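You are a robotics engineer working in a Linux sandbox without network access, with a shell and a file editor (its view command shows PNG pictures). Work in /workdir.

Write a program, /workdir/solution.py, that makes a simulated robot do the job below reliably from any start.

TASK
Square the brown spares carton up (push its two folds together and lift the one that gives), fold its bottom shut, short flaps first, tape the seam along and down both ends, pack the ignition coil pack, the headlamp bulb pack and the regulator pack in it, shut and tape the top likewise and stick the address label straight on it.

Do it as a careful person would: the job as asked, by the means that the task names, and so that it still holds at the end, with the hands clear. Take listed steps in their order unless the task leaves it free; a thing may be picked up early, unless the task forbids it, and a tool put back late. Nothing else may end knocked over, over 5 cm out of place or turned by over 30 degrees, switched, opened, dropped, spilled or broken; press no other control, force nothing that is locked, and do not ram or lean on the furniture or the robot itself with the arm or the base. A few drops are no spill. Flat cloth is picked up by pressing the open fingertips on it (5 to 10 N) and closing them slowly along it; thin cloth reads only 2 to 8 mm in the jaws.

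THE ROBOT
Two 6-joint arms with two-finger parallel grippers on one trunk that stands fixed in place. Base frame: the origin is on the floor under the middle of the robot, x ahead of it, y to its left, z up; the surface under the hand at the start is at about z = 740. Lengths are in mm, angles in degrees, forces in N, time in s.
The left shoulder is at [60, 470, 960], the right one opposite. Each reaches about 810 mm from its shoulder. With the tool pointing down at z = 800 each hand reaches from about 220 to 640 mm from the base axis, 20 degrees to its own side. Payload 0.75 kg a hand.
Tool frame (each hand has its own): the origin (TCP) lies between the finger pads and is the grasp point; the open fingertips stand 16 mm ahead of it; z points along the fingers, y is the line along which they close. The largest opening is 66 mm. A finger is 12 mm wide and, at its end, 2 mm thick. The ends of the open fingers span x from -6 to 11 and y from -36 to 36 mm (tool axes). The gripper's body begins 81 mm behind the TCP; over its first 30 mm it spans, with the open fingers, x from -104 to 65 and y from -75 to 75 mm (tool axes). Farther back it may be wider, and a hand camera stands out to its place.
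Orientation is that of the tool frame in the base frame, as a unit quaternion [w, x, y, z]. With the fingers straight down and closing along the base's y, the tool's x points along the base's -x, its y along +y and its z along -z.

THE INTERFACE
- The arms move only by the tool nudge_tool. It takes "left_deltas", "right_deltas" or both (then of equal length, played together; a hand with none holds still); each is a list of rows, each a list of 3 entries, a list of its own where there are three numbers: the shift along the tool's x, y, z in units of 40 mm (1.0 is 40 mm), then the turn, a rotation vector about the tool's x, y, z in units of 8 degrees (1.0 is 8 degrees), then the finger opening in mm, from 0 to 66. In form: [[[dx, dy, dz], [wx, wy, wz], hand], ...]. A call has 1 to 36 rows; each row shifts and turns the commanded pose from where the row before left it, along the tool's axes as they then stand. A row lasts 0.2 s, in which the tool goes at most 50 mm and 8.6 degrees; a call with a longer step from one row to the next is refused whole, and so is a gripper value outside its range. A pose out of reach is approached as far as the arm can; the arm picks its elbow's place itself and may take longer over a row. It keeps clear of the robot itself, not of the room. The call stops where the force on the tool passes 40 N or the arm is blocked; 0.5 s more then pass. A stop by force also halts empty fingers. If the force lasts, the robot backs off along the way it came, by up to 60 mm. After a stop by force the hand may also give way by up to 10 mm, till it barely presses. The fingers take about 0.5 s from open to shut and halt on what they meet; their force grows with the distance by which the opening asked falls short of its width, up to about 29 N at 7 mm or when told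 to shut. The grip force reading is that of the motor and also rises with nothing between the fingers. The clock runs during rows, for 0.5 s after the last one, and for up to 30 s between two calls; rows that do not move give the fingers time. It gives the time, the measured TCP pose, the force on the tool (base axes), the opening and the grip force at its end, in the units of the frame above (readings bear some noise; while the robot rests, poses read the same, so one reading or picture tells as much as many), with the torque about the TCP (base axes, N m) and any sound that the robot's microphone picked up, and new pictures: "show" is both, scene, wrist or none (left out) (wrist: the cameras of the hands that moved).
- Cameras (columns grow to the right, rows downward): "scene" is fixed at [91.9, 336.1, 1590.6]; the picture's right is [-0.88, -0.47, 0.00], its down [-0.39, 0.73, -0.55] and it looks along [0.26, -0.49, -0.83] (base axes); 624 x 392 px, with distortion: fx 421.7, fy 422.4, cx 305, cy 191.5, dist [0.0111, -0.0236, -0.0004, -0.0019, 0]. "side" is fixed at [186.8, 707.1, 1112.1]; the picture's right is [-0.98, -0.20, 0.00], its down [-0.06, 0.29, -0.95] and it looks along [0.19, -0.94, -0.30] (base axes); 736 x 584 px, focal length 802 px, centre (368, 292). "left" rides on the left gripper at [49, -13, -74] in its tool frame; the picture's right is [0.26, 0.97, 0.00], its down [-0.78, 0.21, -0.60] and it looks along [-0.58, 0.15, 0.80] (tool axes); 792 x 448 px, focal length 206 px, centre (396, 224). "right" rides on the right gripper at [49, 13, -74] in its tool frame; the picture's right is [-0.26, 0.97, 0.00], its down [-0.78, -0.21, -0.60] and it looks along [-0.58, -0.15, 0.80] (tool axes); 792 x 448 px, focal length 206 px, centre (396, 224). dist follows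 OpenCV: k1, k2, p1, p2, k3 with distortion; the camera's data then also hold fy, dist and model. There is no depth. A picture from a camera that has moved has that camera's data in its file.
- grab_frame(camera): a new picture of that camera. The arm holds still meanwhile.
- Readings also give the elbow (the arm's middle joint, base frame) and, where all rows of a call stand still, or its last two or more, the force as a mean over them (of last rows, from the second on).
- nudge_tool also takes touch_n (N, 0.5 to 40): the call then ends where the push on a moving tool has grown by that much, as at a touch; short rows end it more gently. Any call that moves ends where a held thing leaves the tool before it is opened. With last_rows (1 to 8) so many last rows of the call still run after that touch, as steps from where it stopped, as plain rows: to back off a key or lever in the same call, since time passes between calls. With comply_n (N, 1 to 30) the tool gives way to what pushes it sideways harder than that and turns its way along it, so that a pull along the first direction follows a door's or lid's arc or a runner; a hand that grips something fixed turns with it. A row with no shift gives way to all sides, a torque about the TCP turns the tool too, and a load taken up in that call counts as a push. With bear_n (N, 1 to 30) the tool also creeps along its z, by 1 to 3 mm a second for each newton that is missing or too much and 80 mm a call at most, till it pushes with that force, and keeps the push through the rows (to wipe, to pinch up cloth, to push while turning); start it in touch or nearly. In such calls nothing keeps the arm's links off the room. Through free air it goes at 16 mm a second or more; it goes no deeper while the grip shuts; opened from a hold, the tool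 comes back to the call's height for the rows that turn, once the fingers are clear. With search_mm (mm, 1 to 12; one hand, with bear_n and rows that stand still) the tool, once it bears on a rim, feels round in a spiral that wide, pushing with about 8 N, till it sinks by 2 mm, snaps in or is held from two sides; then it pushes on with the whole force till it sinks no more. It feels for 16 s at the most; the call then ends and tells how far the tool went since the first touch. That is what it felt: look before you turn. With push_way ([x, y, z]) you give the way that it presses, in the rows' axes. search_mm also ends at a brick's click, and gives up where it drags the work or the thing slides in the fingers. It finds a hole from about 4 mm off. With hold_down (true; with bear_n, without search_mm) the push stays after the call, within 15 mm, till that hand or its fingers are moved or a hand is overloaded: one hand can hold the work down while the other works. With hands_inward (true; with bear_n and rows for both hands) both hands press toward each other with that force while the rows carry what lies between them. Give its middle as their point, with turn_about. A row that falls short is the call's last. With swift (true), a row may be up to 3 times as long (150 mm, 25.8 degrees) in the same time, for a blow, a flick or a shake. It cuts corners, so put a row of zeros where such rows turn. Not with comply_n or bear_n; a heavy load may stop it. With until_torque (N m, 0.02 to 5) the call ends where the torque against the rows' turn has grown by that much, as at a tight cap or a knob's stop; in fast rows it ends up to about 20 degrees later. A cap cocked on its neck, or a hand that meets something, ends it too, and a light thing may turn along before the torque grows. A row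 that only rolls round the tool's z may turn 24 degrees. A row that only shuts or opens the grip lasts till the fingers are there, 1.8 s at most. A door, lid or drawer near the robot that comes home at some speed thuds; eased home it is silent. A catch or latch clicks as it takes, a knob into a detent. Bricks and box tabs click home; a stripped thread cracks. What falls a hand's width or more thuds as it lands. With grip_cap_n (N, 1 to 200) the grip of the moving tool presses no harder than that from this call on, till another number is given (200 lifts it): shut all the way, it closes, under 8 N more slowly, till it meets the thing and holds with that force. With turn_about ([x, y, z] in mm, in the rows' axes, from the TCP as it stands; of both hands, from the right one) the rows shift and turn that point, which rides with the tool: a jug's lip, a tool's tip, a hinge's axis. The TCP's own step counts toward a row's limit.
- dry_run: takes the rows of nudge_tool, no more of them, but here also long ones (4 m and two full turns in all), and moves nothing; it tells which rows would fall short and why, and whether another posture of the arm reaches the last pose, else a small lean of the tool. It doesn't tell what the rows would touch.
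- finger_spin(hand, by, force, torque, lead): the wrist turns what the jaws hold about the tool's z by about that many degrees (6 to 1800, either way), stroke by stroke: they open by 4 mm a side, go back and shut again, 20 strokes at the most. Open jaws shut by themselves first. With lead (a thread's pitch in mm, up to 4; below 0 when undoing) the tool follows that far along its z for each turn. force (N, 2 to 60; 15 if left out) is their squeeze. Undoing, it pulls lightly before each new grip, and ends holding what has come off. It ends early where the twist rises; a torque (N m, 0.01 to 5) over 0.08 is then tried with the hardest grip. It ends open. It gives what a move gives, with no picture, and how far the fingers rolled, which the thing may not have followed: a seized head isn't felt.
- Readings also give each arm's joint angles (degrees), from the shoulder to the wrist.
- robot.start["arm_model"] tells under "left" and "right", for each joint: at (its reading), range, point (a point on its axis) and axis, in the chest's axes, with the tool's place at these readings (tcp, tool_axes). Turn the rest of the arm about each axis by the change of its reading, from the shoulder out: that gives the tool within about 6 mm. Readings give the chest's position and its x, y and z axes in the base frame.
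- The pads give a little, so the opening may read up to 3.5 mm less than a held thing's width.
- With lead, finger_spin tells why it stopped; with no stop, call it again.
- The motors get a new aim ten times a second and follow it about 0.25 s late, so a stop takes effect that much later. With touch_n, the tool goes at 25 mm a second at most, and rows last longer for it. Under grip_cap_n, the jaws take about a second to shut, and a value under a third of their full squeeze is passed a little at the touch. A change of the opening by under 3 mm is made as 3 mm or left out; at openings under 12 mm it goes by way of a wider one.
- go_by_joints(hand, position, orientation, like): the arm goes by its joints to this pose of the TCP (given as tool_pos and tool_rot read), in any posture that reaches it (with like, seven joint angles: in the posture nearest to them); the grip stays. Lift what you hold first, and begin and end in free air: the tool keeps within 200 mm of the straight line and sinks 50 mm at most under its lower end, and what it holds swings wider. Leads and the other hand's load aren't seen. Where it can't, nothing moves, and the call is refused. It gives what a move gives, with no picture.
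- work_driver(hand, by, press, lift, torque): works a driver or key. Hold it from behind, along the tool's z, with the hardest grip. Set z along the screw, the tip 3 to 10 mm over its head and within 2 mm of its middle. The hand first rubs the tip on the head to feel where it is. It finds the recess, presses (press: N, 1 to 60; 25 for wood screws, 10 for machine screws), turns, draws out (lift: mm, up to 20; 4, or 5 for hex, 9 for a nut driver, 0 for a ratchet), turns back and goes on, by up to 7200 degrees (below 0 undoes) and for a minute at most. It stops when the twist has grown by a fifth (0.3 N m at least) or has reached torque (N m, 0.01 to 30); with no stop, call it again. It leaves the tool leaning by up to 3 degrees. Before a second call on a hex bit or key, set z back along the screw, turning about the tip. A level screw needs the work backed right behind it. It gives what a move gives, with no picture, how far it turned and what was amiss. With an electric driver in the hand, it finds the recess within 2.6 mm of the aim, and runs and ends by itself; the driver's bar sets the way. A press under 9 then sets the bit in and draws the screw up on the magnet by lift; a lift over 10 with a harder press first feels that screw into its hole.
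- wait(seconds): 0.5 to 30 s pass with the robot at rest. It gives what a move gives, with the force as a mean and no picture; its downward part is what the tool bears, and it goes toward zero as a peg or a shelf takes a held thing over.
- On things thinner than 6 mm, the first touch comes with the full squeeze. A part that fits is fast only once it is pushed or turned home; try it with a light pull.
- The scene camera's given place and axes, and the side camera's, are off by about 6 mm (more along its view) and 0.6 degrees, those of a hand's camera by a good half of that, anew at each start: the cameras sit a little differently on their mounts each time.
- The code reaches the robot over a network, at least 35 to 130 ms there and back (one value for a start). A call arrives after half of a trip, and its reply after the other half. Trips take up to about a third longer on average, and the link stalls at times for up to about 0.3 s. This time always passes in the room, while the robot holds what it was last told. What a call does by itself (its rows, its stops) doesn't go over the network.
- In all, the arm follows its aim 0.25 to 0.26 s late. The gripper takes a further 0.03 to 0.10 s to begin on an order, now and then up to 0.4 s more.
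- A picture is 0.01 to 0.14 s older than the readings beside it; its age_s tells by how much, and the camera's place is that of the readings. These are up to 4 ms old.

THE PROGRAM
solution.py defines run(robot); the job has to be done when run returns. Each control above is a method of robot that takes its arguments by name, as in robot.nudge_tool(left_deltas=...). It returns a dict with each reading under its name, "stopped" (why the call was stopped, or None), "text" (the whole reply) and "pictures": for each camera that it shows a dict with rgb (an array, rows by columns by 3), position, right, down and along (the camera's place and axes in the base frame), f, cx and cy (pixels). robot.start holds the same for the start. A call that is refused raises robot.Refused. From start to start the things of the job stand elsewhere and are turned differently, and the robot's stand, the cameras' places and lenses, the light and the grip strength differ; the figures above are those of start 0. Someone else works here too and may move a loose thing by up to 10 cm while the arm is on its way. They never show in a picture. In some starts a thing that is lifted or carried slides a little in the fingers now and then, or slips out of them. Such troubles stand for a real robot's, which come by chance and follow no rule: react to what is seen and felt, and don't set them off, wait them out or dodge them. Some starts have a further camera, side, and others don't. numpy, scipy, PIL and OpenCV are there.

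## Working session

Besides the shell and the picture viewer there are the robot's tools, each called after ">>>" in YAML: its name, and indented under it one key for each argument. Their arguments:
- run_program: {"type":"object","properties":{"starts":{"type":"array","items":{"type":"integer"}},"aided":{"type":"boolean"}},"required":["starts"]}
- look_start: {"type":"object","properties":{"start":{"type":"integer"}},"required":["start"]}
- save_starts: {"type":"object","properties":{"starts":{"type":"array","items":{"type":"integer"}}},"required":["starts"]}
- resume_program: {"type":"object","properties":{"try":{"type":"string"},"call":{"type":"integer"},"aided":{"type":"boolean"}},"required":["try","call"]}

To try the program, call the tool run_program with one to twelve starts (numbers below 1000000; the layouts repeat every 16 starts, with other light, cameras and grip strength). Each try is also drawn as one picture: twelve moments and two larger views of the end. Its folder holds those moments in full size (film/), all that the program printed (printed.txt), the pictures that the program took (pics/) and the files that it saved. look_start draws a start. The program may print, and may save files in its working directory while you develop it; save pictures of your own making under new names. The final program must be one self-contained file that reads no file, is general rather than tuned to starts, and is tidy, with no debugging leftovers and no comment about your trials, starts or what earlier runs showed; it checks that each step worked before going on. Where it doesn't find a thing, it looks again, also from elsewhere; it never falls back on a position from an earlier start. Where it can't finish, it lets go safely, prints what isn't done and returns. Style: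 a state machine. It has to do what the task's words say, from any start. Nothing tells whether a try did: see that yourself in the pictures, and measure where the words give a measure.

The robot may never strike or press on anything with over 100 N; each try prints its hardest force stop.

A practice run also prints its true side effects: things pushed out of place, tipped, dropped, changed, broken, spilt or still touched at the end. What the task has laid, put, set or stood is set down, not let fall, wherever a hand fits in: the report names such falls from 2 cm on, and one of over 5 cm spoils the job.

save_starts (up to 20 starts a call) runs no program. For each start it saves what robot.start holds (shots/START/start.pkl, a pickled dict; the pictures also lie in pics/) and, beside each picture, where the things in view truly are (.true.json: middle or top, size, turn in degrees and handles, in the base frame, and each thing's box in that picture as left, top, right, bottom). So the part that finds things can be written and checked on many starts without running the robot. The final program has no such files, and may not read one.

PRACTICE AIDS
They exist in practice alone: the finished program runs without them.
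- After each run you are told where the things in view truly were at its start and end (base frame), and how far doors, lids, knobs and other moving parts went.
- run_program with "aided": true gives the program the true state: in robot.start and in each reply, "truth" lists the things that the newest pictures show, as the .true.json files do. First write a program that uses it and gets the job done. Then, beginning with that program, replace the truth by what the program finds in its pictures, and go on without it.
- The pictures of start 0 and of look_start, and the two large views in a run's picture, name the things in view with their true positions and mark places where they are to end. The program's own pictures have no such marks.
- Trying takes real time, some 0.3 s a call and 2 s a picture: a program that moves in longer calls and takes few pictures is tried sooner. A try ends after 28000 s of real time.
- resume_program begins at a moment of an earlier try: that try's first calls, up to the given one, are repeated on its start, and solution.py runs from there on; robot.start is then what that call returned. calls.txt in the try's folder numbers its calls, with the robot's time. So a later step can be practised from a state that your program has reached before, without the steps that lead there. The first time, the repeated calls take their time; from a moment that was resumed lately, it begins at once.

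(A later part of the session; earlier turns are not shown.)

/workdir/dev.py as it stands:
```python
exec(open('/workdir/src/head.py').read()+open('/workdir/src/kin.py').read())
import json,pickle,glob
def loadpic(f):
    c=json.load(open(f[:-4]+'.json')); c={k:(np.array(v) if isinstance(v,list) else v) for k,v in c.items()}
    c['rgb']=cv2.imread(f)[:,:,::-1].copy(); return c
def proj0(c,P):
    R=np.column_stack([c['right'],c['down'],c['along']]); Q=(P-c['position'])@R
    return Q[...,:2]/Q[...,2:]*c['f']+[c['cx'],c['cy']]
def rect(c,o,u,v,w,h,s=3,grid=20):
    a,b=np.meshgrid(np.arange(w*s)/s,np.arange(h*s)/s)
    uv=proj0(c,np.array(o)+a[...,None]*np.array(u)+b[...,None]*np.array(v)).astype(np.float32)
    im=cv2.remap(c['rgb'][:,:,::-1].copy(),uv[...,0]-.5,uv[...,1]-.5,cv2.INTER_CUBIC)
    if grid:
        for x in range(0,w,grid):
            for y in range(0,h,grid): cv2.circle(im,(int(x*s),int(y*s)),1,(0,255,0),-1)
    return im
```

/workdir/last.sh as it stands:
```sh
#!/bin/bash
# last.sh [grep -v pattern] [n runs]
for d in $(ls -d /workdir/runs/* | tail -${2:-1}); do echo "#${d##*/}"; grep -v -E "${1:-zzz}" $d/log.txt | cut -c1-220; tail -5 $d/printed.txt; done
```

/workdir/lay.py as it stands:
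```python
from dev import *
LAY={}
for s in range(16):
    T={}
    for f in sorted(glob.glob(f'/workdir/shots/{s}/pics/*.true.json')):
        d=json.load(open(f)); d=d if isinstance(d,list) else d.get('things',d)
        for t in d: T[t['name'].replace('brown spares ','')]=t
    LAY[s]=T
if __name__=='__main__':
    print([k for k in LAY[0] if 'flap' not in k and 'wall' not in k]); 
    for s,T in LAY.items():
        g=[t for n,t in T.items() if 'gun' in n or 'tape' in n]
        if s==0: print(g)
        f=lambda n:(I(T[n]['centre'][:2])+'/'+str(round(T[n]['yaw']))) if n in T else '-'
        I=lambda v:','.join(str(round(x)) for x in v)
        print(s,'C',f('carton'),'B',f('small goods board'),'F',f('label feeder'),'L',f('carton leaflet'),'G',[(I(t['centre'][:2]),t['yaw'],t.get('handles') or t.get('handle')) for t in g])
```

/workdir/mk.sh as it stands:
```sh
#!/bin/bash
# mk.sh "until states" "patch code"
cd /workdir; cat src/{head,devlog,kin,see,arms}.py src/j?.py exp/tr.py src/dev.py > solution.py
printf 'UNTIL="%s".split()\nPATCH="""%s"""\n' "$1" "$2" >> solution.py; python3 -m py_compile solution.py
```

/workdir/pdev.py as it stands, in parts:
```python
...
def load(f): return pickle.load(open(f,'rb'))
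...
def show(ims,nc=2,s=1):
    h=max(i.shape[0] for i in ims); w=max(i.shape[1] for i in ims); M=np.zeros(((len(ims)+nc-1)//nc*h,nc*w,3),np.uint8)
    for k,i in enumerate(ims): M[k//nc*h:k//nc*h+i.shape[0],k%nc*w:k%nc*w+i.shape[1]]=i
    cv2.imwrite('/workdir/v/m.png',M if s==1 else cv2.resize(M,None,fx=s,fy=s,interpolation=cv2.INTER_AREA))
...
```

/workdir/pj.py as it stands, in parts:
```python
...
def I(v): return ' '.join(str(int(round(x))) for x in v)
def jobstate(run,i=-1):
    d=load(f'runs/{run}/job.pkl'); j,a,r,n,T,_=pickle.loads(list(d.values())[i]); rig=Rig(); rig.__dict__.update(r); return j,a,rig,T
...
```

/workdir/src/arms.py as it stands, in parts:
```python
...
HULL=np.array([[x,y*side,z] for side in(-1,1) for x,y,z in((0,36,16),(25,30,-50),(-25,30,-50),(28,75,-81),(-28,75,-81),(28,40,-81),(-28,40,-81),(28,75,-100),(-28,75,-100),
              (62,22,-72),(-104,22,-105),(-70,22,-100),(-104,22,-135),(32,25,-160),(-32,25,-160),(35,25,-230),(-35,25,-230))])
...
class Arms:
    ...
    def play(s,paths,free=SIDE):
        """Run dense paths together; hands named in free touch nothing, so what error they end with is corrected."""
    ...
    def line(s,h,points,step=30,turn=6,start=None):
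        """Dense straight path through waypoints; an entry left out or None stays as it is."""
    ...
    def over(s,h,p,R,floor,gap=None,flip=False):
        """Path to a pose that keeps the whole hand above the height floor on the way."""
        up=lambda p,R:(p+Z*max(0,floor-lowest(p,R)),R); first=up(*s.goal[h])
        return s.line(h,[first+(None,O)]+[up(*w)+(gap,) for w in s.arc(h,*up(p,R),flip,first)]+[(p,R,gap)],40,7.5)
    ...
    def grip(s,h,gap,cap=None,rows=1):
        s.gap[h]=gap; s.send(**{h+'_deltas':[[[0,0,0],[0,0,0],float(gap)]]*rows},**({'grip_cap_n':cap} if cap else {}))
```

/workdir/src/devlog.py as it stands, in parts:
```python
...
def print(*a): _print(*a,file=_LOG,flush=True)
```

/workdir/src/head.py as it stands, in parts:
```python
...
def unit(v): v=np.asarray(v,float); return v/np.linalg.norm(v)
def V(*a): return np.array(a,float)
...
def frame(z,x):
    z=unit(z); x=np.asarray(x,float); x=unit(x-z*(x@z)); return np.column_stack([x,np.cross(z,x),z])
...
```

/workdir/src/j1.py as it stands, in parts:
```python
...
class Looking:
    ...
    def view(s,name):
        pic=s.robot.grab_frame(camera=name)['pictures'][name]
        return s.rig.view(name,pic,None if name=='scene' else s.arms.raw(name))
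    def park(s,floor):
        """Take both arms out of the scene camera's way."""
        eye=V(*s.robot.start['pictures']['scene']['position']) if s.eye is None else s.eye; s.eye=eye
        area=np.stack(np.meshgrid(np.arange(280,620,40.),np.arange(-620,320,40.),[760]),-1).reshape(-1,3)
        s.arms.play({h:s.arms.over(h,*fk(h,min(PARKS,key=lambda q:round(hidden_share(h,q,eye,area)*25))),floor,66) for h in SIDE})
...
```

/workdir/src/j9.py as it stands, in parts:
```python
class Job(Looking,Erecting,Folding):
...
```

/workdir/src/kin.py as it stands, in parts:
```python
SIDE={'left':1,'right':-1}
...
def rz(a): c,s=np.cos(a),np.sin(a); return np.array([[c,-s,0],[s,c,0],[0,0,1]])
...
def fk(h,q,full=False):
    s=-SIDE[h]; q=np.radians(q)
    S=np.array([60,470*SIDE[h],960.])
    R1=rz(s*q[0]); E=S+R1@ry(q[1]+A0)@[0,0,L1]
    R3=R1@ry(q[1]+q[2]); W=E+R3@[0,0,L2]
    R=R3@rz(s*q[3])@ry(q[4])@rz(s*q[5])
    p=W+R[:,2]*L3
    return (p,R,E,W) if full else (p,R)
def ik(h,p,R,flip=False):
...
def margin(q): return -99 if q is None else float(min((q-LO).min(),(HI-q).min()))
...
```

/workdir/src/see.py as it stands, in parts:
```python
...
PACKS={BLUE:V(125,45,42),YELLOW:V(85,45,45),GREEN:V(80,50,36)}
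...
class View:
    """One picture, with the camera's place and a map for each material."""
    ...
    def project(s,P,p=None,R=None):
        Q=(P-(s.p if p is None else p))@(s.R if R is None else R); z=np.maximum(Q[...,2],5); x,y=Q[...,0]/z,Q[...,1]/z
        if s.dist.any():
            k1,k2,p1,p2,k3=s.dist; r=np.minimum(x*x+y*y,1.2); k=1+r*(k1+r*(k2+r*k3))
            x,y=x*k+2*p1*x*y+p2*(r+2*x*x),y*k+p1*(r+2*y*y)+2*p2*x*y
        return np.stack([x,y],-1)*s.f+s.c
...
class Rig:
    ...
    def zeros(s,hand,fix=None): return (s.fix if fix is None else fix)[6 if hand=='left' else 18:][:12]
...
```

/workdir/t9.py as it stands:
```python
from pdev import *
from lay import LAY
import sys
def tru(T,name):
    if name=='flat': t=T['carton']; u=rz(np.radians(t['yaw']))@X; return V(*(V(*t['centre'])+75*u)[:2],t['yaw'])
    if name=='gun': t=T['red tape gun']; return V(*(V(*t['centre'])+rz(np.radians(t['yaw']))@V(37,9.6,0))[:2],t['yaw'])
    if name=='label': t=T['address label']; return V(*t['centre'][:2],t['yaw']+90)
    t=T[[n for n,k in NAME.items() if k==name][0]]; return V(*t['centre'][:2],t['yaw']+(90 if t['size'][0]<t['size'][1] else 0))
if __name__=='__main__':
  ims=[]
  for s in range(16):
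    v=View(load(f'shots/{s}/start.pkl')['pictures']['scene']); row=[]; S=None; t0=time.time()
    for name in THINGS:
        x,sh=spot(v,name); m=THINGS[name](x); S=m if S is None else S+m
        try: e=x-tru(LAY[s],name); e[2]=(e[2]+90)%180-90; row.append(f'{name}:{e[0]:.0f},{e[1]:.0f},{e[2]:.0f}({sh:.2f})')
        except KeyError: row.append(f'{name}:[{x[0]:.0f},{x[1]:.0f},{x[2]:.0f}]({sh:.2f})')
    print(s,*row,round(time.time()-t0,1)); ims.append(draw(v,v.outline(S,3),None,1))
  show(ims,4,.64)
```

```bash
cd /workdir && cat exp/tr.py pj.py o1.py o3.py two.py crop.py mont.py exp/gun.py; ./last.sh zzz 1
```

```text
def parts(th):
    c,s=np.cos(th),np.sin(th); d=V(c,s,0); n=V(s,-c,0)
    W={'front':-75*d-1.75*Y,'back':75*d+1.75*Y,'left':-110*X-1.75*n,'right':110*X+1.75*n}; P={}
    for k,w in W.items():
        P['carton' if k=='front' else f'carton {k} wall']=w; h=50.5 if k in('front','back') else 47
        P[f'carton {k} top flap']=w+Z*h; P[f'carton {k} bottom flap']=w-Z*h
    return P
def truthbox(T):
    """centre, axes (length: to right wall, width: to back wall, height: to top), wall angle"""
    th=[t['now'] if 'back' not in n else 180-t['now'] for n,t in T.items() if n.endswith('wall')]; th=np.radians(th[0] if th else 90)
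    P=parts(th); a=[];b=[]
    for n,t in T.items():
        if n in P: a.append(P[n]); b.append(t['pivot'] if 'flap' in n else t['centre'])
    a=np.array(a);b=np.array(b,float); best=None
    for sg in (1,-1):
        aa=a*[1,1,sg]; R,e=Rot.align_vectors(b-b.mean(0),aa-aa.mean(0))[:2]
        if best is None or e<best[0]-1e-6: best=(e,R.as_matrix()*[1,1,sg],b.mean(0)-R.apply(aa.mean(0)))
    return best[2],best[1],np.degrees(th)
def box(A,name=None,quiet=False):
    T={}
    for cam in ('side','scene'): A.pic(cam,name and name+cam[1]); T.update(A.truth)
    A.truth=T; c,R,th=truthbox(T)
    if not quiet: print('BOX',name,c,'l',np.round(R[:,0],2).tolist(),'h',np.round(R[:,2],2).tolist(),'th',round(th,1)); A.tell('flap')
    return c,R,th
import glob as _g
exec(''.join(open(f).read() for f in ['/workdir/src/%s.py'%n for n in('head','kin','see','arms')]+sorted(_g.glob('/workdir/src/j?.py'))+['/workdir/exp/tr.py']))
exec(open('/workdir/pdev.py').read().split('\n',1)[1])
from lay import LAY
exec('def tru'+open('/workdir/t9.py').read().split('def tru')[1].split('if __name__')[0])
def I(v): return ' '.join(str(int(round(x))) for x in v)
def jobstate(run,i=-1):
    d=load(f'runs/{run}/job.pkl'); j,a,r,n,T,_=pickle.loads(list(d.values())[i]); rig=Rig(); rig.__dict__.update(r); return j,a,rig,T
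def pview(run,n,rig):
    f=_g.glob(f'runs/{run}/p{n}_*.pkl')[0]; cam=f.split('_')[-1][:-4]; d=load(f)
    return rig.view(cam,d,d['q'].get(cam) if 'q' in d else None),d
from pj import *
for s in range(16):
    x=tru(LAY[s],'flat'); goal=V(min(x[0],420),x[1],max(x[2],-88))
    while goal[0]>375 and free_slide(goal,30)<50: goal[0]-=5
    if x[0]<445 and free_slide(x,30)>=min(20,free_slide(goal,30)-10): goal=x
    turn=np.radians(goal[2]-x[2]); goal[0]=min(goal[0],x[0]-turn*100); off=turn*110**2/max(x[0]-goal[0],1)
    l,r,u=folds(goal); S=tpacks(LAY[s]); o=[]
    for lift in(0,30):
        sl=free_slide(goal,lift); o.append((sl,round(clearance(S,opening_path(l,r,u,sl,lift,9,range(50,96,5))[0]))))
    c=(l+r)/2+u*(sl-75)
    print(s,I(x),'->',I(goal),round(off),o,round(clearance(S,[fold_contact(l-u*12,u,24,90,0)])),round(slack('right',upending_path(c,u,400))),round(slack('right',[(lambda p,R:(p-R[:,2]*120+Z*z,R))(*upending_path(c,u,400)[0]) for z in(110,0)])))
from pj import *
def dense(P): return [(a[0]+(b[0]-a[0])*k,blend(a[1],b[1],k)) for a,b in zip(P,P[1:]) for k in(0,.25,.5,.75)]+[P[-1]]
def ops(x,end):
    r=Rim(x,end); o={}; sl=lambda h,P:slack(h,dense(P))
    for h in SIDE:
        o['s'+h[0]]=sl(h,[r.on_short(h,-50,115)]+r.fold_short(h)); o['l'+h[0]]=sl(h,[r.on_long(h,-35,115)]+r.fold_long(h))
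    o['dip']=min(sl('right',[r.dip(e,90),r.dip(e,-33)]) for e in(1,-1)); o['tent']=sl('left',[r.on_both(50,0,50),r.on_both(50),r.on_both(90)]); o['hold']=sl('left',[r.beside_seam(60),r.beside_seam(0)])
    return o
j=Job.__new__(Job); W=set()
for s in range(16):
    j.home={k:tru(LAY[s],k) for k in PACKS}; W.add(tuple(j.work_place()[:3]))
for x in list(W)+[(385,-175,-50),(385,-175,-40)]: print(I(x),*[f'{k}:{a:.0f}/{b:.0f}' for (k,a),b in zip(ops(x,'bottom').items(),ops(x,'top').values())])
import sys,cv2,numpy as np,glob
# two.py name... : scene crop + side for each name, one row each
d=sorted(glob.glob('/workdir/runs/*'))[-1]; rows=[]
for n in sys.argv[1:]:
    a=cv2.imread(f'{d}/{n}c.png'); b=cv2.imread(f'{d}/{n}i.png')
    if a is None: continue
    a=cv2.resize(a[0:280,170:450],None,fx=1.5,fy=1.5,interpolation=cv2.INTER_CUBIC); b=b[:420,150:600]; r=np.hstack([a,b]); cv2.putText(r,n,(3,14),0,.5,(0,255,255),1); rows.append(r)
if len(rows)%2 and len(rows)>1: rows.append(rows[0]*0)
M=np.vstack([np.hstack(rows[i:i+2]) for i in range(0,len(rows),2)]) if rows else np.zeros((20,20,3),np.uint8)
cv2.imwrite('/workdir/v/m.png',M)
import sys,cv2,numpy as np,glob
# crop.py ncol scale x0 y0 x1 y1 files(in the last run)... -> v/m.png ; name:r rotates 180
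d=sorted(glob.glob('/workdir/runs/*'))[-1]
nc,s=int(sys.argv[1]),float(sys.argv[2]); x0,y0,x1,y1=map(int,sys.argv[3:7]); ims=[]
for n in sys.argv[7:]:
    f=n.split(':')[0]; i=cv2.imread(f if f.endswith('png') else d+'/'+f+'.png')
    if i is None: continue
    i=i[y0:y1,x0:x1]
    if n.endswith(':r'): i=i[::-1,::-1]
    i=cv2.resize(i,None,fx=s,fy=s,interpolation=cv2.INTER_AREA if s<1 else cv2.INTER_CUBIC); cv2.putText(i,f[-22:],(3,14),0,0.5,(0,255,255),1); ims.append(i)
h=max(i.shape[0] for i in ims); w=max(i.shape[1] for i in ims)
M=np.zeros(((len(ims)+nc-1)//nc*h,nc*w,3),np.uint8)
for k,i in enumerate(ims): M[k//nc*h:k//nc*h+i.shape[0],k%nc*w:k%nc*w+i.shape[1]]=i
cv2.imwrite('/workdir/v/m.png',M)
import sys,cv2,numpy as np
# usage: mont.py out ncol scale files...
out,nc,s="v/m.png",int(sys.argv[2]),float(sys.argv[3]); fs=sys.argv[4:]
ims=[]
for f in fs:
    i=cv2.imread(f)
    if i is None: continue
    i=cv2.resize(i,None,fx=s,fy=s,interpolation=cv2.INTER_AREA if s<1 else cv2.INTER_CUBIC)
    cv2.putText(i,f.split('/')[-1][:-4],(3,14),0,0.5,(0,255,255),1); ims.append(i)
h=max(i.shape[0] for i in ims); w=max(i.shape[1] for i in ims)
nr=(len(ims)+nc-1)//nc; M=np.zeros((nr*h,nc*w,3),np.uint8)
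for k,i in enumerate(ims): M[k//nc*h:k//nc*h+i.shape[0],k%nc*w:k%nc*w+i.shape[1]]=i
cv2.imwrite(out,M)
PHI=np.radians(55)
TG=frame(V(np.sin(PHI),0,-np.cos(PHI)),V(-1,0,0))   # tool axes in gun frame
def gunpose(roller,travel,lean):
    t=unit(travel); l=np.radians(lean)
    a=-(Z*np.cos(l)+t*np.sin(l)); b=-t*np.cos(l)+Z*np.sin(l); G=np.column_stack([a,b,np.cross(a,b)])
    return np.array(roller,float)+G@V(-221,38,-6),G@TG
def pickgun(A,hp,yaw):
    h='right'; G=rz(np.radians(yaw)); P=V(hp[0],hp[1],763)+G[:,0]*10; R=G@TG
    A.go(h,P+[0,0,110],R,True); A.move(h,P+[0,0,40],g=50); A.move(h,P,step=8)
    A.move(h,A.cmd[h][0]+P-A.pose(h)[0])
    A.grip(h,0,5); A.by(h,[0,0,150],step=10)
def gunsee(A,name):
    c,B,th=box(A,name)
    for n,t in A.truth.items():
        if 'tape' in n or 'gun' in n: print('   ',n,{k:v for k,v in t.items() if k not in('name','box')})
    return c,B
def inhand(A,h='right'):
    """gun axes and roller in the tool frame, from truth"""
    t=A.truth['red tape gun']; p,R=A.pose(h); d=unit(V(*t['centre'])-t['handles'][0]); G0=R@TG.T
    G=Rot.align_vectors([d,G0[:,1]],[unit(V(93.4,17,0)),Y],weights=[100,1])[0].as_matrix(); ro=V(*t['centre'])+G@V(137.6,-55,0)
    print('   roller',ro,'in tool',R.T@(ro-p),'turn',logR(R.T@G@TG)); return R.T@G,R.T@(ro-p)
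def gunat(held,roller,travel,lean,F=O):
    t=unit(travel); l=np.radians(lean); a=-(Z*np.cos(l)+t*np.sin(l)); b=-t*np.cos(l)+Z*np.sin(l); R=np.column_stack([a,b,np.cross(a,b)])@held[0].T
    return roller-R@held[1],R,None,np.r_[F,np.cross(R@held[1]/1000,F)]
#064_start10
== survey call 0 t=0 real=0
   cal flat:469 -288 -94 gun:525 -556 11 label:569 107 10 1:375 107 15 2:358 -9 -76 3:445 14 -75 | 83 77 60 87 66 71 47 82 51 93 61 | q -1 0 0 3 -2 -1 , 2 0 0 -6 0 -1
== draw_near call 16 t=38 real=45
   fit 22 [467.9, -287.2, -94.7] [0.3, 0.2, 0.1] 0.68
   T  c 384 -285 746 l -95/0 hz 0.00 th 2 B 0/0/0/- T 0/0/0/- | l e 2 0 0 f -1 1 0 g66 r e 0 2 0 f 1 -1 0 g66
== square call 25 t=69 real=71
   fit 30 [385.8, -289.0, -94.7] [0.3, 0.2, 0.1] 0.53
   fit 30 [385.8, -289.0, -94.7] [0.3, 0.2, 0.1] 0.52
== draw_near call 27 t=72 real=77
   fit 34 [387.4, -287.7, -94.2] [0.4, 0.2, 0.1] 0.63
   T  c 370 -286 746 l -92/0 hz 0.00 th 2 B 0/0/0/- T 0/0/0/- | l e -2 2 -4 f -1 2 1 g66 r e 1 0 -2 f -1 0 3 g66
== square call 37 t=87 real=90
   fit 42 [372.6, -290.7, -91.8] [0.4, 0.2, 0.1] 0.5
   fit 42 [372.6, -290.7, -91.8] [0.4, 0.2, 0.1] 0.5
slide 0 30
   T  c 370 -286 746 l -92/0 hz 0.00 th 2 B 0/0/0/- T 0/0/0/- | l e 1 -3 8 f 0 0 -9 g0 r e -1 0 -2 f -1 -1 -1 g66
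   T  c 371 -278 746 l -92/0 hz -0.00 th 2 B 0/0/0/- T 0/0/0/- | l e -12 -12 3 f 1 -3 0 g0 r e -1 9 1 f -2 -1 1 g66
gave 14 26.867269880123786
   T  c 371 -278 746 l -92/0 hz -0.00 th 2 B 0/0/0/- T 0/0/0/- | l e -19 -19 2 f -2 0 5 g0 r e -4 19 1 f 0 0 3 g66
   T  c 371 -278 746 l -92/0 hz -0.00 th 2 B 0/0/0/- T 0/0/0/- | l e -12 -12 2 f -1 4 5 g0 r e -2 10 0 f -1 0 1 g66
   T  c 371 -278 746 l -92/0 hz -0.00 th 2 B 0/0/0/- T 0/0/0/- | l e -8 -8 2 f -1 4 5 g0 r e -2 5 -3 f -2 0 5 g66
   T  c 371 -278 746 l -92/0 hz -0.00 th 2 B 0/0/0/- T 0/0/0/- | l e -4 -1 -2 f 0 2 1 g66 r e -2 1 -8 f -2 -1 4 g66
   T  c 371 -278 746 l -92/0 hz -0.00 th 2 B 0/0/0/- T 0/0/0/- | l e -4 0 -2 f 0 1 1 g66 r e -4 -3 -11 f 0 1 2 g66
   T  c 371 -278 746 l -92/0 hz -0.00 th 2 B 0/0/0/- T 0/0/0/- | l e -4 1 -2 f 0 1 0 g66 r e 1 -1 1 f 1 2 0 g66
== upend call 61 t=128 real=125
   fit 66 [375.1, -207.3, -92.7, 83.7] [0.2, 0.4, 0.2, 0.3] 0.27
   fit 66 [375.1, -207.4, -92.7, 83.7] [0.2, 0.4, 0.2, 0.3] 0.27
   fit 70 [374.9, -210.3, -93.0, 92.5] [0.3, 0.5, 0.2, 0.3] 0.12
   fit 70 [400.9, -210.7, -93.9, 92.3] [0.4, 0.5, 0.3, 0.3] 0.12
   fit 74 [378.3, -209.1, -88.5, 84.7] [0.7, 0.5, 0.5, 0.4] 0.08
   fit 74 [374.3, -208.7, -91.3, 83.0] [0.5, 0.4, 0.4, 0.5] 0.12
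 635, in step
    s.state=getattr(s,s.state)()
            ~~~~~~~~~~~~~~~~~~^^
  File "solution.py", line 545, in upend
    A.play({h:A.over(h,p-R[:,2]*120+Z*110,R,930,66)}); seen=s.find_tube()
                                                            ~~~~~~~~~~~^^
  File "solution.py", line 540, in find_tube
    x=s.places['tube']; s.places['tube']=x=s.locate('carton',lying,x,(8,8,5,8),('scene',*SIDE),V(x[0],x[1],820),930); return x
                                           ~~~~~~~~^^^^^^^^^^^^^^^^^^^^^^^^^^^^^^^^^^^^^^^^^^^^^^^^^^^^^^^^^^^^^^^^^
  File "solution.py", line 447, in locate
    raise Trouble(f'the {what} is not to be seen')
<run_path>.Trouble: the carton is not to be seen

   T end c 371 -278 746 l -92/0 hz -0.00 th 2 B 0/0/0/- T 0/0/0/- | l e -3 -1 0 f 1 0 -1 g66 r e 2 0 -1 f -2 0 1 g66
== end call 76 t=146 real=149
```

```bash
cd /workdir && ls runs/064_start10 runs/064_start10/film && python3 - <<'E'
from pj import *
for s in range(16):
    print(s,'flat',I(tru(LAY[s],'flat')),'gun',I(tru(LAY[s],'gun')),'lab',I(tru(LAY[s],'label')),*[f'{"BYG"[k-1]} {I(tru(LAY[s],k))}' for k in PACKS])
E
python3 o1.py
```

```text
runs/064_start10:
calls.txt
endc.png
endi.png
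film
film.png
job.pkl
log.txt
p10_left.pkl
p11_right.pkl
p13_left.pkl
p14_right.pkl
p17_left.pkl
p18_right.pkl
p20_scene.pkl
p21_left.pkl
p22_right.pkl
p26_scene.pkl
p28_scene.pkl
p29_left.pkl
p2_scene.pkl
p30_right.pkl
p32_scene.pkl
p33_left.pkl
p34_right.pkl
p38_scene.pkl
p40_scene.pkl
p41_left.pkl
p42_right.pkl
p47_scene.pkl
p49_scene.pkl
p4_left.pkl
p51_scene.pkl
p53_scene.pkl
p55_scene.pkl
p58_scene.pkl
p5_right.pkl
p60_scene.pkl
p62_scene.pkl
p64_scene.pkl
p65_left.pkl
p66_right.pkl
p68_scene.pkl
p69_left.pkl
p70_right.pkl
p72_scene.pkl
p73_left.pkl
p74_right.pkl
p75_scene.pkl
p76_side.pkl
p7_left.pkl
p8_right.pkl
pics
printed.txt
solution.py

runs/064_start10/film:
00_0s.png
01_15s.png
02_38s.png
03_59s.png
04_72s.png
05_87s.png
06_96s.png
07_105s.png
08_118s.png
09_122s.png
10_140s.png
11_148s.png
0 387 -225 -90 -> 387 -225 -90 0 [(70, 12), (70, 23)] 13 37 36
1 423 -220 -103 -> 397 -220 -88 121 [(70, 75), (70, 77)] 34 37 35
2 403 -175 -97 -> 403 -175 -97 0 [(70, 2), (70, 20)] 13 37 34
3 439 -216 -85 -> 439 -216 -85 0 [(70, 43), (70, 45)] 13 38 31
4 432 -139 -81 -> 432 -139 -81 0 [(70, 24), (70, 34)] 13 29 41
5 464 -196 -85 -> 420 -196 -85 0 [(70, 32), (70, 40)] 7 38 35
6 380 -175 -111 -> 380 -175 -111 0 [(40, 39), (60, 39)] 26 37 21
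7 451 -199 -87 -> 420 -199 -87 0 [(70, 42), (70, 44)] 9 39 37
8 382 -275 -93 -> 382 -275 -93 0 [(10, 48), (20, 63)] 45 40 34
9 501 -224 -80 -> 420 -224 -80 0 [(70, 20), (70, 26)] 4 31 23
10 467 -283 -94 -> 375 -283 -88 14 [(40, -5), (40, 11)] 4 29 29
11 364 -254 -99 -> 364 -254 -99 0 [(40, 38), (40, 40)] 20 44 28
12 439 -291 -80 -> 375 -291 -80 0 [(50, 33), (50, 35)] 10 19 16
13 481 -229 -80 -> 420 -229 -80 0 [(70, -1), (70, 14)] 4 30 22
14 465 -213 -85 -> 420 -213 -85 0 [(70, 40), (70, 42)] 9 37 32
15 444 -221 -97 -> 420 -221 -88 80 [(70, 39), (70, 41)] 15 38 34Traceback (most recent call last):
  File "<stdin>", line 3, in <module>
  File "<string>", line 3, in tru
KeyError: 'red tape gun'
```

View /workdir/start0/pics/000_side.png

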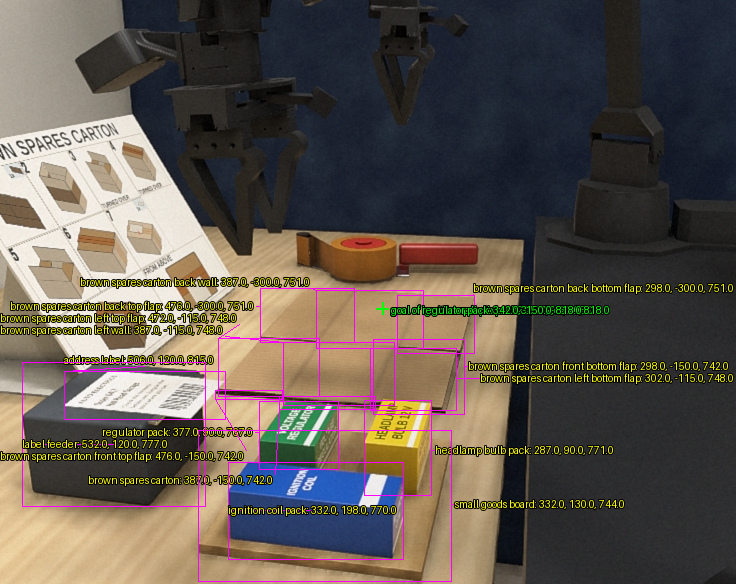

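```bash
cd /workdir && python3 - <<'E'
from pj import *
for s in range(16):
    def g(k):
        try: return I(tru(LAY[s],k))
        except Exception: return '-'
    print(s,'flat',g('flat'),'| gun',g('gun'),'| lab',g('label'),*[f'| {"BYG"[k-1]} {g(k)}' for k in PACKS])
E
python3 mont.py m 2 1.0 runs/064_start10/film/07_105s.png runs/064_start10/film/08_118s.png
```

```text
0 flat 387 -225 -90 | gun - | lab 506 120 0 | B 332 198 0 | Y 287 90 -90 | G 377 90 -90
1 flat 423 -220 -103 | gun - | lab 546 183 -4 | B 372 278 6 | Y 339 166 -84 | G 429 176 -84
2 flat 403 -175 -97 | gun - | lab 591 197 -28 | B 395 219 -2 | Y 345 113 -92 | G 435 109 -92
3 flat 439 -216 -85 | gun - | lab 590 170 7 | B 382 248 0 | Y 337 140 -90 | G 427 140 -90
4 flat 432 -139 -81 | gun - | lab 534 213 -21 | B 370 322 -14 | Y 300 229 -104 | G 387 207 -104
5 flat 464 -196 -85 | gun - | lab 582 211 -8 | B 398 261 -6 | Y 342 158 -96 | G 431 149 -96
6 flat 380 -175 -111 | gun - | lab 493 209 16 | B 332 248 0 | Y 287 140 -90 | G 377 140 -90
7 flat 451 -199 -87 | gun - | lab 590 185 27 | B 340 198 82 | Y 441 138 -8 | G 453 227 -8
8 flat 382 -275 -93 | gun - | lab 508 98 -25 | B 346 240 -7 | Y 288 138 -97 | G 378 127 -97
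9 flat 501 -224 -80 | gun 496 -519 7 | lab 590 92 -1 | B 393 215 -8 | Y 333 115 -98 | G 422 102 -98
10 flat 467 -283 -94 | gun - | lab 567 110 10 | B 372 110 15 | Y 356 -6 -75 | G 443 17 -75
11 flat 364 -254 -99 | gun - | lab 533 99 6 | B 337 222 -3 | Y 286 117 -93 | G 375 112 -93
12 flat 439 -291 -80 | gun - | lab 552 95 14 | B 378 177 3 | Y 340 66 -87 | G 430 72 -87
13 flat 481 -229 -80 | gun - | lab 569 112 -26 | B 391 176 -10 | Y 328 78 -100 | G 417 62 -100
14 flat 465 -213 -85 | gun - | lab 571 178 -20 | B 382 248 0 | Y 337 140 -90 | G 427 140 -90
15 flat 444 -221 -97 | gun - | lab 598 151 -18 | B 428 263 -25 | Y 341 184 -115 | G 422 146 -115
```

View /workdir/v/m.png

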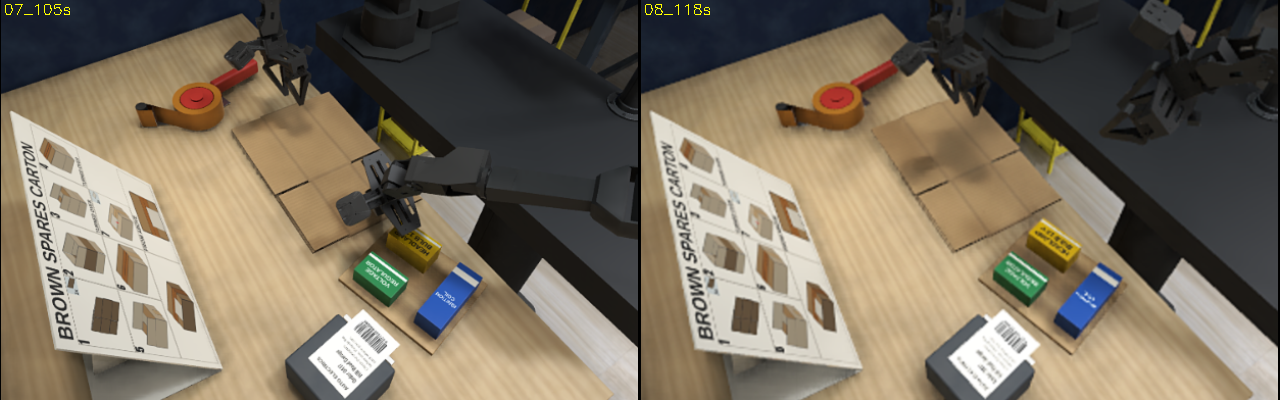

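```bash
cd /workdir && cat pdev.py | head -60; cat > hull.py <<'E'
from pj import *
import sys
run,n=sys.argv[1],sys.argv[2]
j,a,rig,T=jobstate(run)
f=_g.glob(f'runs/{run}/p{n}_*.pkl')[0]; d=load(f); cam=f.split('_')[-1][:-4]
v=rig.view(cam,d,d['q'].get(cam)) if cam!='side' else View(d,V(*d['position']),np.column_stack([d['right'],d['down'],d['along']]))
ims=[]
for h in SIDE:
    if h==cam: continue
    p,R=fk(h,d['q'][h]+rig.zeros(h)[:6]); uv=v.project(p+HULL@R.T); c=v.project(p-R[:,2]*60); S=int(sys.argv[3]); W=400//S
    im=cv2.warpAffine(d['rgb'][:,:,::-1].copy(),np.float32([[S,0,-(c[0]-W)*S+(S-1)/2],[0,S,-(c[1]-W)*S+(S-1)/2]]),(2*W*S,2*W*S),flags=cv2.INTER_CUBIC)
    im=(255*(im/255.)**.55).astype(np.uint8)
    for k,u in enumerate(uv):
        q=tuple(((u-c+W)*S).astype(int)); cv2.circle(im,q,3,(0,255,255) if k<len(uv)//2 else (255,0,255),-1); cv2.putText(im,str(k%(len(uv)//2)),q,0,.4,(0,255,0),1)
    ims.append(im); print(h,I(p),np.round(R.T@unit(p-v.p),2).tolist())
cv2.imwrite('v/m.png',np.hstack(ims))
E
python3 hull.py 064_start10 76 3
```

```text
exec(open('/workdir/src/head.py').read()+open('/workdir/src/kin.py').read()+open('/workdir/src/see.py').read()+open('/workdir/src/arms.py').read()+open('/workdir/exp/tr.py').read())
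import json,glob
NAME={'ignition coil pack':BLUE,'headlamp bulb pack':YELLOW,'regulator pack':GREEN}
def load(f): return pickle.load(open(f,'rb'))
def truth(*ds): return {t['name'].replace('brown spares ',''):t for d in ds for t in d['truth']}
def tcarton(T):
    c,B,th=truthbox(T); a=lambda e:[T.get(f'carton {k} {e} flap',{}).get('now',0) for k in('front','back','left','right')]
    if th<5:
        u=rz(np.radians(T['carton']['yaw']))@X
        if 'carton back wall' in T: u=unit((V(*T['carton back wall']['centre'])-T['carton']['centre'])*[1,1,0]+u*100)
        c=V(*T['carton']['centre'][:2],746.1)+u*75; B=np.column_stack([u,Z,np.cross(u,Z)])
    return carton(th,a('top'),a('bottom')).placed(c,B)
def tpacks(T):
    o=None
    for n,k in NAME.items():
        if n in T:
            t=T[n]; b=block(PACKS[k],k).placed(V(*t['centre'][:2],t['foot_top_z'][0]),rz(np.radians(t['yaw']+(90 if t['size'][0]<t['size'][1] else 0)))); o=b if o is None else o+b
    return o
def draw(v,o,found=None,k=2,box=None):
    im=cv2.resize(v.rgb[:,:,::-1].copy(),None,fx=k,fy=k,interpolation=cv2.INTER_CUBIC)
    for i,u in enumerate(o['uv']):
        cv2.circle(im,tuple(int(x) for x in u*k),1,(255,0,255) if o['rim'][i] else (255,255,0),-1)
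        if found is not None and found[1][i]>.3: cv2.circle(im,tuple(int(x) for x in found[0][i]*k),1,(0,255,0),-1)
    if box: a=(o['uv'].min(0)-15).clip(0)*k; im=im[int(a[1]):int(a[1])+box[1],int(a[0]):int(a[0])+box[0]]
    return im
def show(ims,nc=2,s=1):
    h=max(i.shape[0] for i in ims); w=max(i.shape[1] for i in ims); M=np.zeros(((len(ims)+nc-1)//nc*h,nc*w,3),np.uint8)
    for k,i in enumerate(ims): M[k//nc*h:k//nc*h+i.shape[0],k%nc*w:k%nc*w+i.shape[1]]=i
    cv2.imwrite('/workdir/v/m.png',M if s==1 else cv2.resize(M,None,fx=s,fy=s,interpolation=cv2.INTER_AREA))
def campose(v,S,ang=7,spread=(10,10,10,4,4,4)):
    o=v.outline(S,8); P=S.points(o['box'],o['local']); i=o['rim']; best=(-9,None)
    g=np.arange(-ang,ang+.1,1.); G=np.stack(np.meshgrid(g,g,g),-1).reshape(-1,3); Rs=Rot.from_rotvec(G,degrees=True).as_matrix()
    uv=np.array([v.project(P[i],R=v.R@r) for r in Rs]); sc=0
    for k in set(o['kind']):
        j=o['kind'][i]==k
        if j.any():
            m=cv2.GaussianBlur(v.maps[k],(0,0),2); sc=sc+np.nan_to_num(lookup(m,uv[:,j]-o['n'][i][j]*4)-lookup(m,uv[:,j]+o['n'][i][j]*4)).sum(1)
    p0,R0=v.p,v.R; x=np.r_[0,0,0,G[sc.argmax()]]
    for reach in(10,7,5,3,3):
        v.p,v.R=p0+x[:3],R0@rv(x[3:]); o=v.outline(S); uv,w=v.find(o,reach); P=S.points(o['box'],o['local'])
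        x,H,r=solve(lambda x:(w,((v.project(P,p0+x[:3],R0@rv(x[3:]))-uv)*o['n']).sum(1)),x,V(*spread),np.zeros(6),max(.7,reach/4))
    v.p,v.R=p0+x[:3],R0@rv(x[3:]); return x,H,(w*(np.abs(r)<1.5)).sum(),len(w),o,(uv,w)Traceback (most recent call last):
  File "/workdir/hull.py", line 5, in <module>
    f=_g.glob(f'runs/{run}/p{n}_*.pkl')[0]; d=load(f); cam=f.split('_')[-1][:-4]
      ^^
NameError: name '_g' is not defined
```

View /workdir/v/m.png

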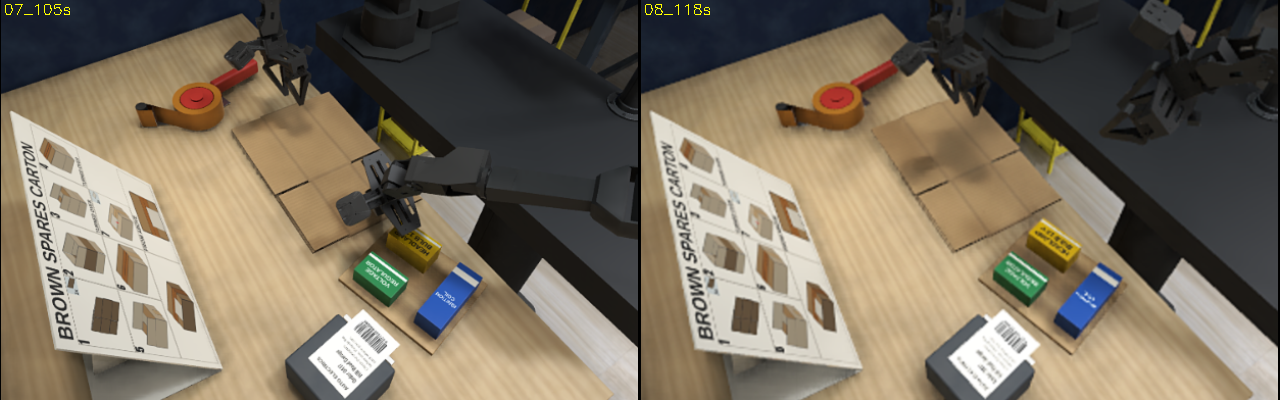

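```bash
cd /workdir && sed -i 's/_g.glob/glob.glob/' hull.py && python3 hull.py 064_start10 76 3
```

```text
left 289 -129 968 [-0.3, -0.66, 0.69]
right 263 -257 967 [0.34, -0.93, 0.13]
```

View /workdir/v/m.png

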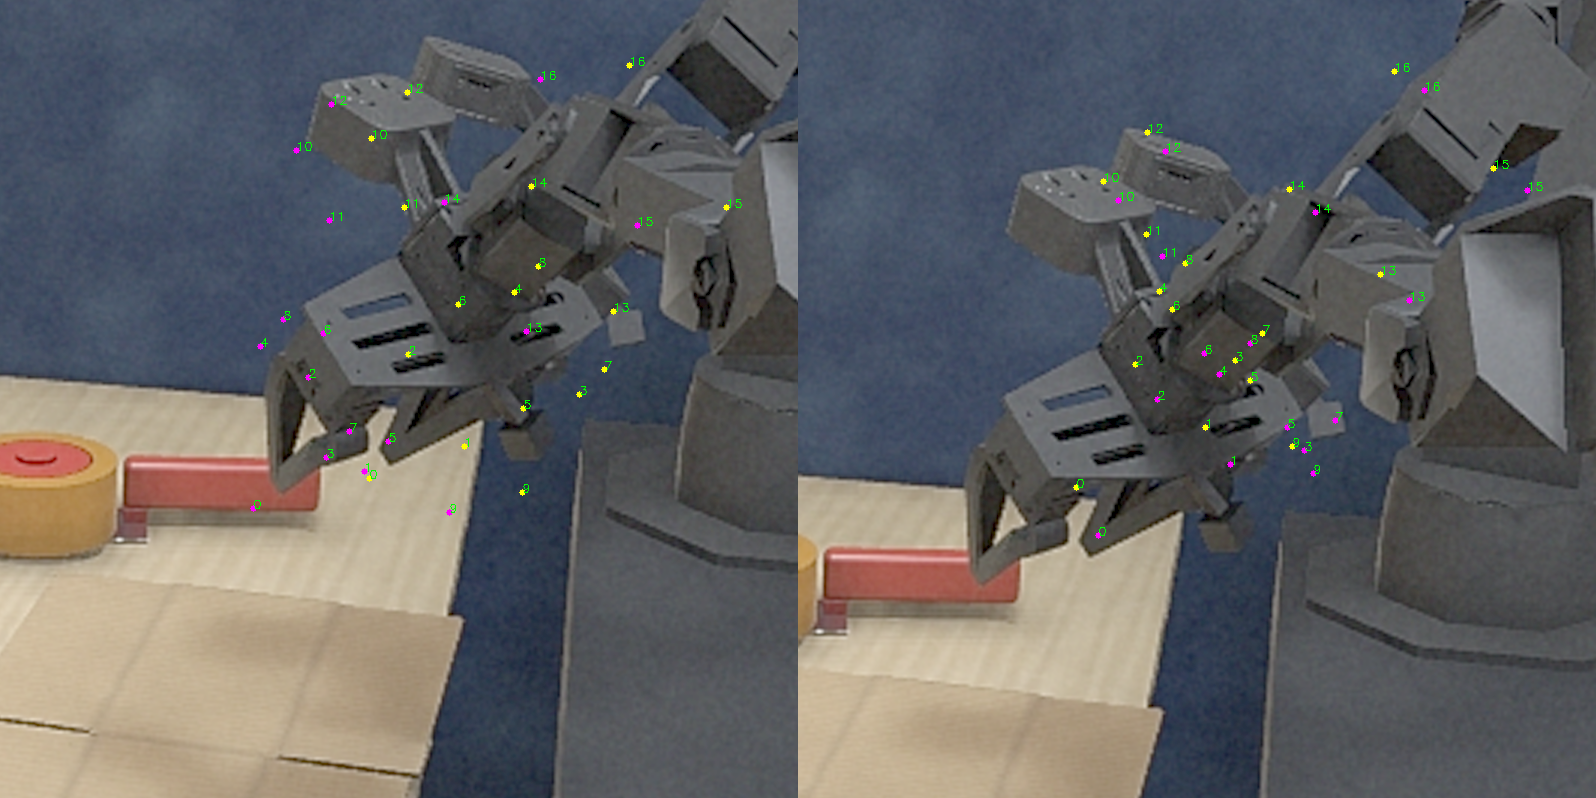

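```bash
cd /workdir && cat > exp/x.py <<'E'
def probe(s):
    A=s.arms; pic=s.robot.start['pictures'].get('side') or s.robot.grab_frame(camera='side')['pictures']['side']
    e=V(*pic['position']); al=unit(V(*pic['along'])*[1,1,0]); p=e+al*560; p[2]=1000; p[0]=max(p[0],330); al=unit((p-e)*[1,1,0])
    for name,R in(('a',frame(-Z,al)),('b',frame(-Z,np.cross(al,Z)))):
        if margin(ik('left',p,R))<5: R=R@rz(np.pi)
        for g in(66,0):
            A.play({'left':A.over('left',p,R,900,g)}); A.grip('left',g); s.robot.grab_frame(camera='side'); print(name,g,s.robot.n)
Job.probe=probe; JOB.state='probe'
E
./mk.sh '' "$(cat exp/x.py)"
```

```text
(no output)
```

>>> resume_program:
  try: "064_start10"
  call: 16
  aided: true

```text
start 10: the program ran to its end; ended at 54 s after 13 calls; force stops 0; side effects: none; picture: runs/065_start10/film.png
truly, at the start (base frame, mm): brown spares carton middle [472.0, -208.0, 742.0], turned -94.0 degrees; ignition coil pack middle [372.0, 110.0, 770.0], turned -75.0 degrees; brown spares carton inside top [428.0, -205.0, 818.0], turned -94.0 degrees; headlamp bulb pack middle [356.0, -6.0, 771.0], turned -75.0 degrees; regulator pack middle [443.0, 17.0, 767.0], turned -75.0 degrees; address label middle [567.0, 110.0, 815.0], turned -80.0 degrees; brown spares carton back bottom flap middle [374.0, -352.0, 751.0], turned to 0.0 degrees (shut 90.0, open 0.0); small goods board middle [389.0, 44.0, 744.0], turned -75.0 degrees; brown spares carton front bottom flap middle [384.0, -202.0, 742.0], turned to 0.0 degrees (shut 90.0, open 0.0); brown spares carton back wall middle [463.0, -358.0, 751.0], turned to 178.0 degrees (shut 90.0, open 0.0); brown spares carton left bottom flap middle [390.0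, -168.0, 748.0], turned to 0.0 degrees (shut 90.0, open 0.0); brown spares carton left wall middle [475.0, -173.0, 748.0], turned to 2.0 degrees (shut 90.0, open 0.0); brown spares carton back top flap middle [551.0, -364.0, 751.0], turned to 0.0 degrees (shut 90.0, open 0.0); brown spares carton front top flap middle [561.0, -214.0, 742.0], turned to 0.0 degrees (shut 90.0, open 0.0); brown spares carton left top flap middle [559.0, -179.0, 748.0], turned to 0.0 degrees (shut 90.0, open 0.0); label feeder middle [593.0, 115.0, 777.0], turned -80.0 degrees
truly, at the end (base frame, mm): brown spares carton middle [472.0, -208.0, 742.0], turned -94.0 degrees; ignition coil pack middle [372.0, 110.0, 770.0], turned -75.0 degrees; brown spares carton inside top [428.0, -205.0, 818.0], turned -94.0 degrees; headlamp bulb pack middle [356.0, -6.0, 771.0], turned -75.0 degrees; regulator pack middle [443.0, 17.0, 767.0], turned -75.0 degrees; address label middle [567.0, 110.0, 815.0], turned -80.0 degrees; red tape gun middle [489.0, -569.0, 769.0], turned 11.0 degrees; brown spares carton right bottom flap middle [376.0, -387.0, 744.0], turned to -0.0 degrees (shut 90.0, open 0.0); brown spares carton right wall middle [460.0, -393.0, 744.0], turned to 2.0 degrees (shut 90.0, open 0.0); brown spares carton back bottom flap middle [374.0, -352.0, 751.0], turned to 0.0 degrees (shut 90.0, open 0.0); brown spares carton back wall middle [463.0, -358.0, 751.0], turned to 178.0 degrees (shut 90.0, open 0.0); brown spares carton back top flap middle [551.0, -364.0, 751.0], turned to 0.0 degrees (shut 90.0, open 0.0); brown spares carton front bottom flap middle [384.0, -202.0, 742.0], turned to 0.0 degrees (shut 90.0, open 0.0); brown spares carton left bottom flap middle [390.0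, -168.0, 748.0], turned to 0.0 degrees (shut 90.0, open 0.0); yellow patch lead middle [606.0, 490.0, 742.0]; brown spares carton front top flap middle [561.0, -214.0, 742.0], turned to 0.0 degrees (shut 90.0, open 0.0)
truly, parts that move: brown spares carton back bottom flap turns from 90 (shut) to 0 (open) degrees: 0 at the start, 0 to 0 on the way, 0 at the end; brown spares carton front bottom flap turns from 90 (shut) to 0 (open) degrees: 0 at the start, 0 to 0 on the way, 0 at the end; brown spares carton back wall turns from 90 (shut) to 0 (open) degrees: 178 at the start, 178 to 178 on the way, 178 at the end; brown spares carton left bottom flap turns from 90 (shut) to 0 (open) degrees: 0 at the start, 0 to 0 on the way, 0 at the end; brown spares carton left wall turns from 90 (shut) to 0 (open) degrees: 2 at the start, 2 to 2 on the way, 2 at the end; brown spares carton back top flap turns from 90 (shut) to 0 (open) degrees: 0 at the start, 0 to 0 on the way, 0 at the end; brown spares carton front top flap turns from 90 (shut) to 0 (open) degrees: 0 at the start, 0 to 0 on the way, 0 at the end; brown spares carton left top flap turns from 90 (shut) to 0 (open) degrees: 0 at the start, 0 to 0 on the way, 0 at the end
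```

```bash
cd /workdir && ./last.sh && cat > hull2.py <<'E'
from pj import *
run='065_start10'; j,a,rig,T=jobstate(run); ims=[]
for f in sorted(glob.glob(f'runs/{run}/p*_side.pkl'),key=lambda f:int(f.split('/p')[-1].split('_')[0])):
    d=load(f); v=View(d,V(*d['position']),np.column_stack([d['right'],d['down'],d['along']])); h='left'
    p,R=fk(h,d['q'][h]+rig.zeros(h)[:6]); w=R.T@unit(p-v.p); ax=1 if abs(w[0])>abs(w[1]) else 0
    g=np.stack(np.meshgrid(np.arange(-120,120,.5),np.arange(-200,40,.5)),-1); P=p+g[...,:1]*R[:,ax]+g[...,1:]*R[:,2]
    uv=v.project(P).astype(np.float32)-.5; im=cv2.remap(d['rgb'][:,:,::-1].copy(),uv,None,cv2.INTER_CUBIC); im=(255*(im/255.)**.55).astype(np.uint8)
    for k in range(0,480,40): cv2.line(im,(k,0),(k,480),(0,160,160),1); cv2.line(im,(0,k),(480,k),(0,160,160),1); cv2.putText(im,str(k//2-120),(k,10),0,.35,(0,255,255)); cv2.putText(im,str(k//2-200),(0,k),0,.35,(0,255,255))
    ims.append(im); print(f,np.round(w,2).tolist(),ax)
show(ims,2,1.3)
E
python3 hull2.py
```

```text
#065_start10
resumed (np.float64(0.10000000000002274), '/workdir/runs/064_start10/job.pkl')
== probe call 16 t=38 real=0
a 66 20
a 0 23
b 66 26
b 0 29
== end call 29 t=54 real=14
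runs/065_start10/p17_side.pkl [-0.24, -0.04, 0.97] 1
runs/065_start10/p20_side.pkl [0.85, 0.01, 0.52] 1
runs/065_start10/p23_side.pkl [0.86, -0.01, 0.51] 1
runs/065_start10/p26_side.pkl [-0.0, -0.86, 0.52] 0
runs/065_start10/p29_side.pkl [-0.0, -0.85, 0.52] 0
```

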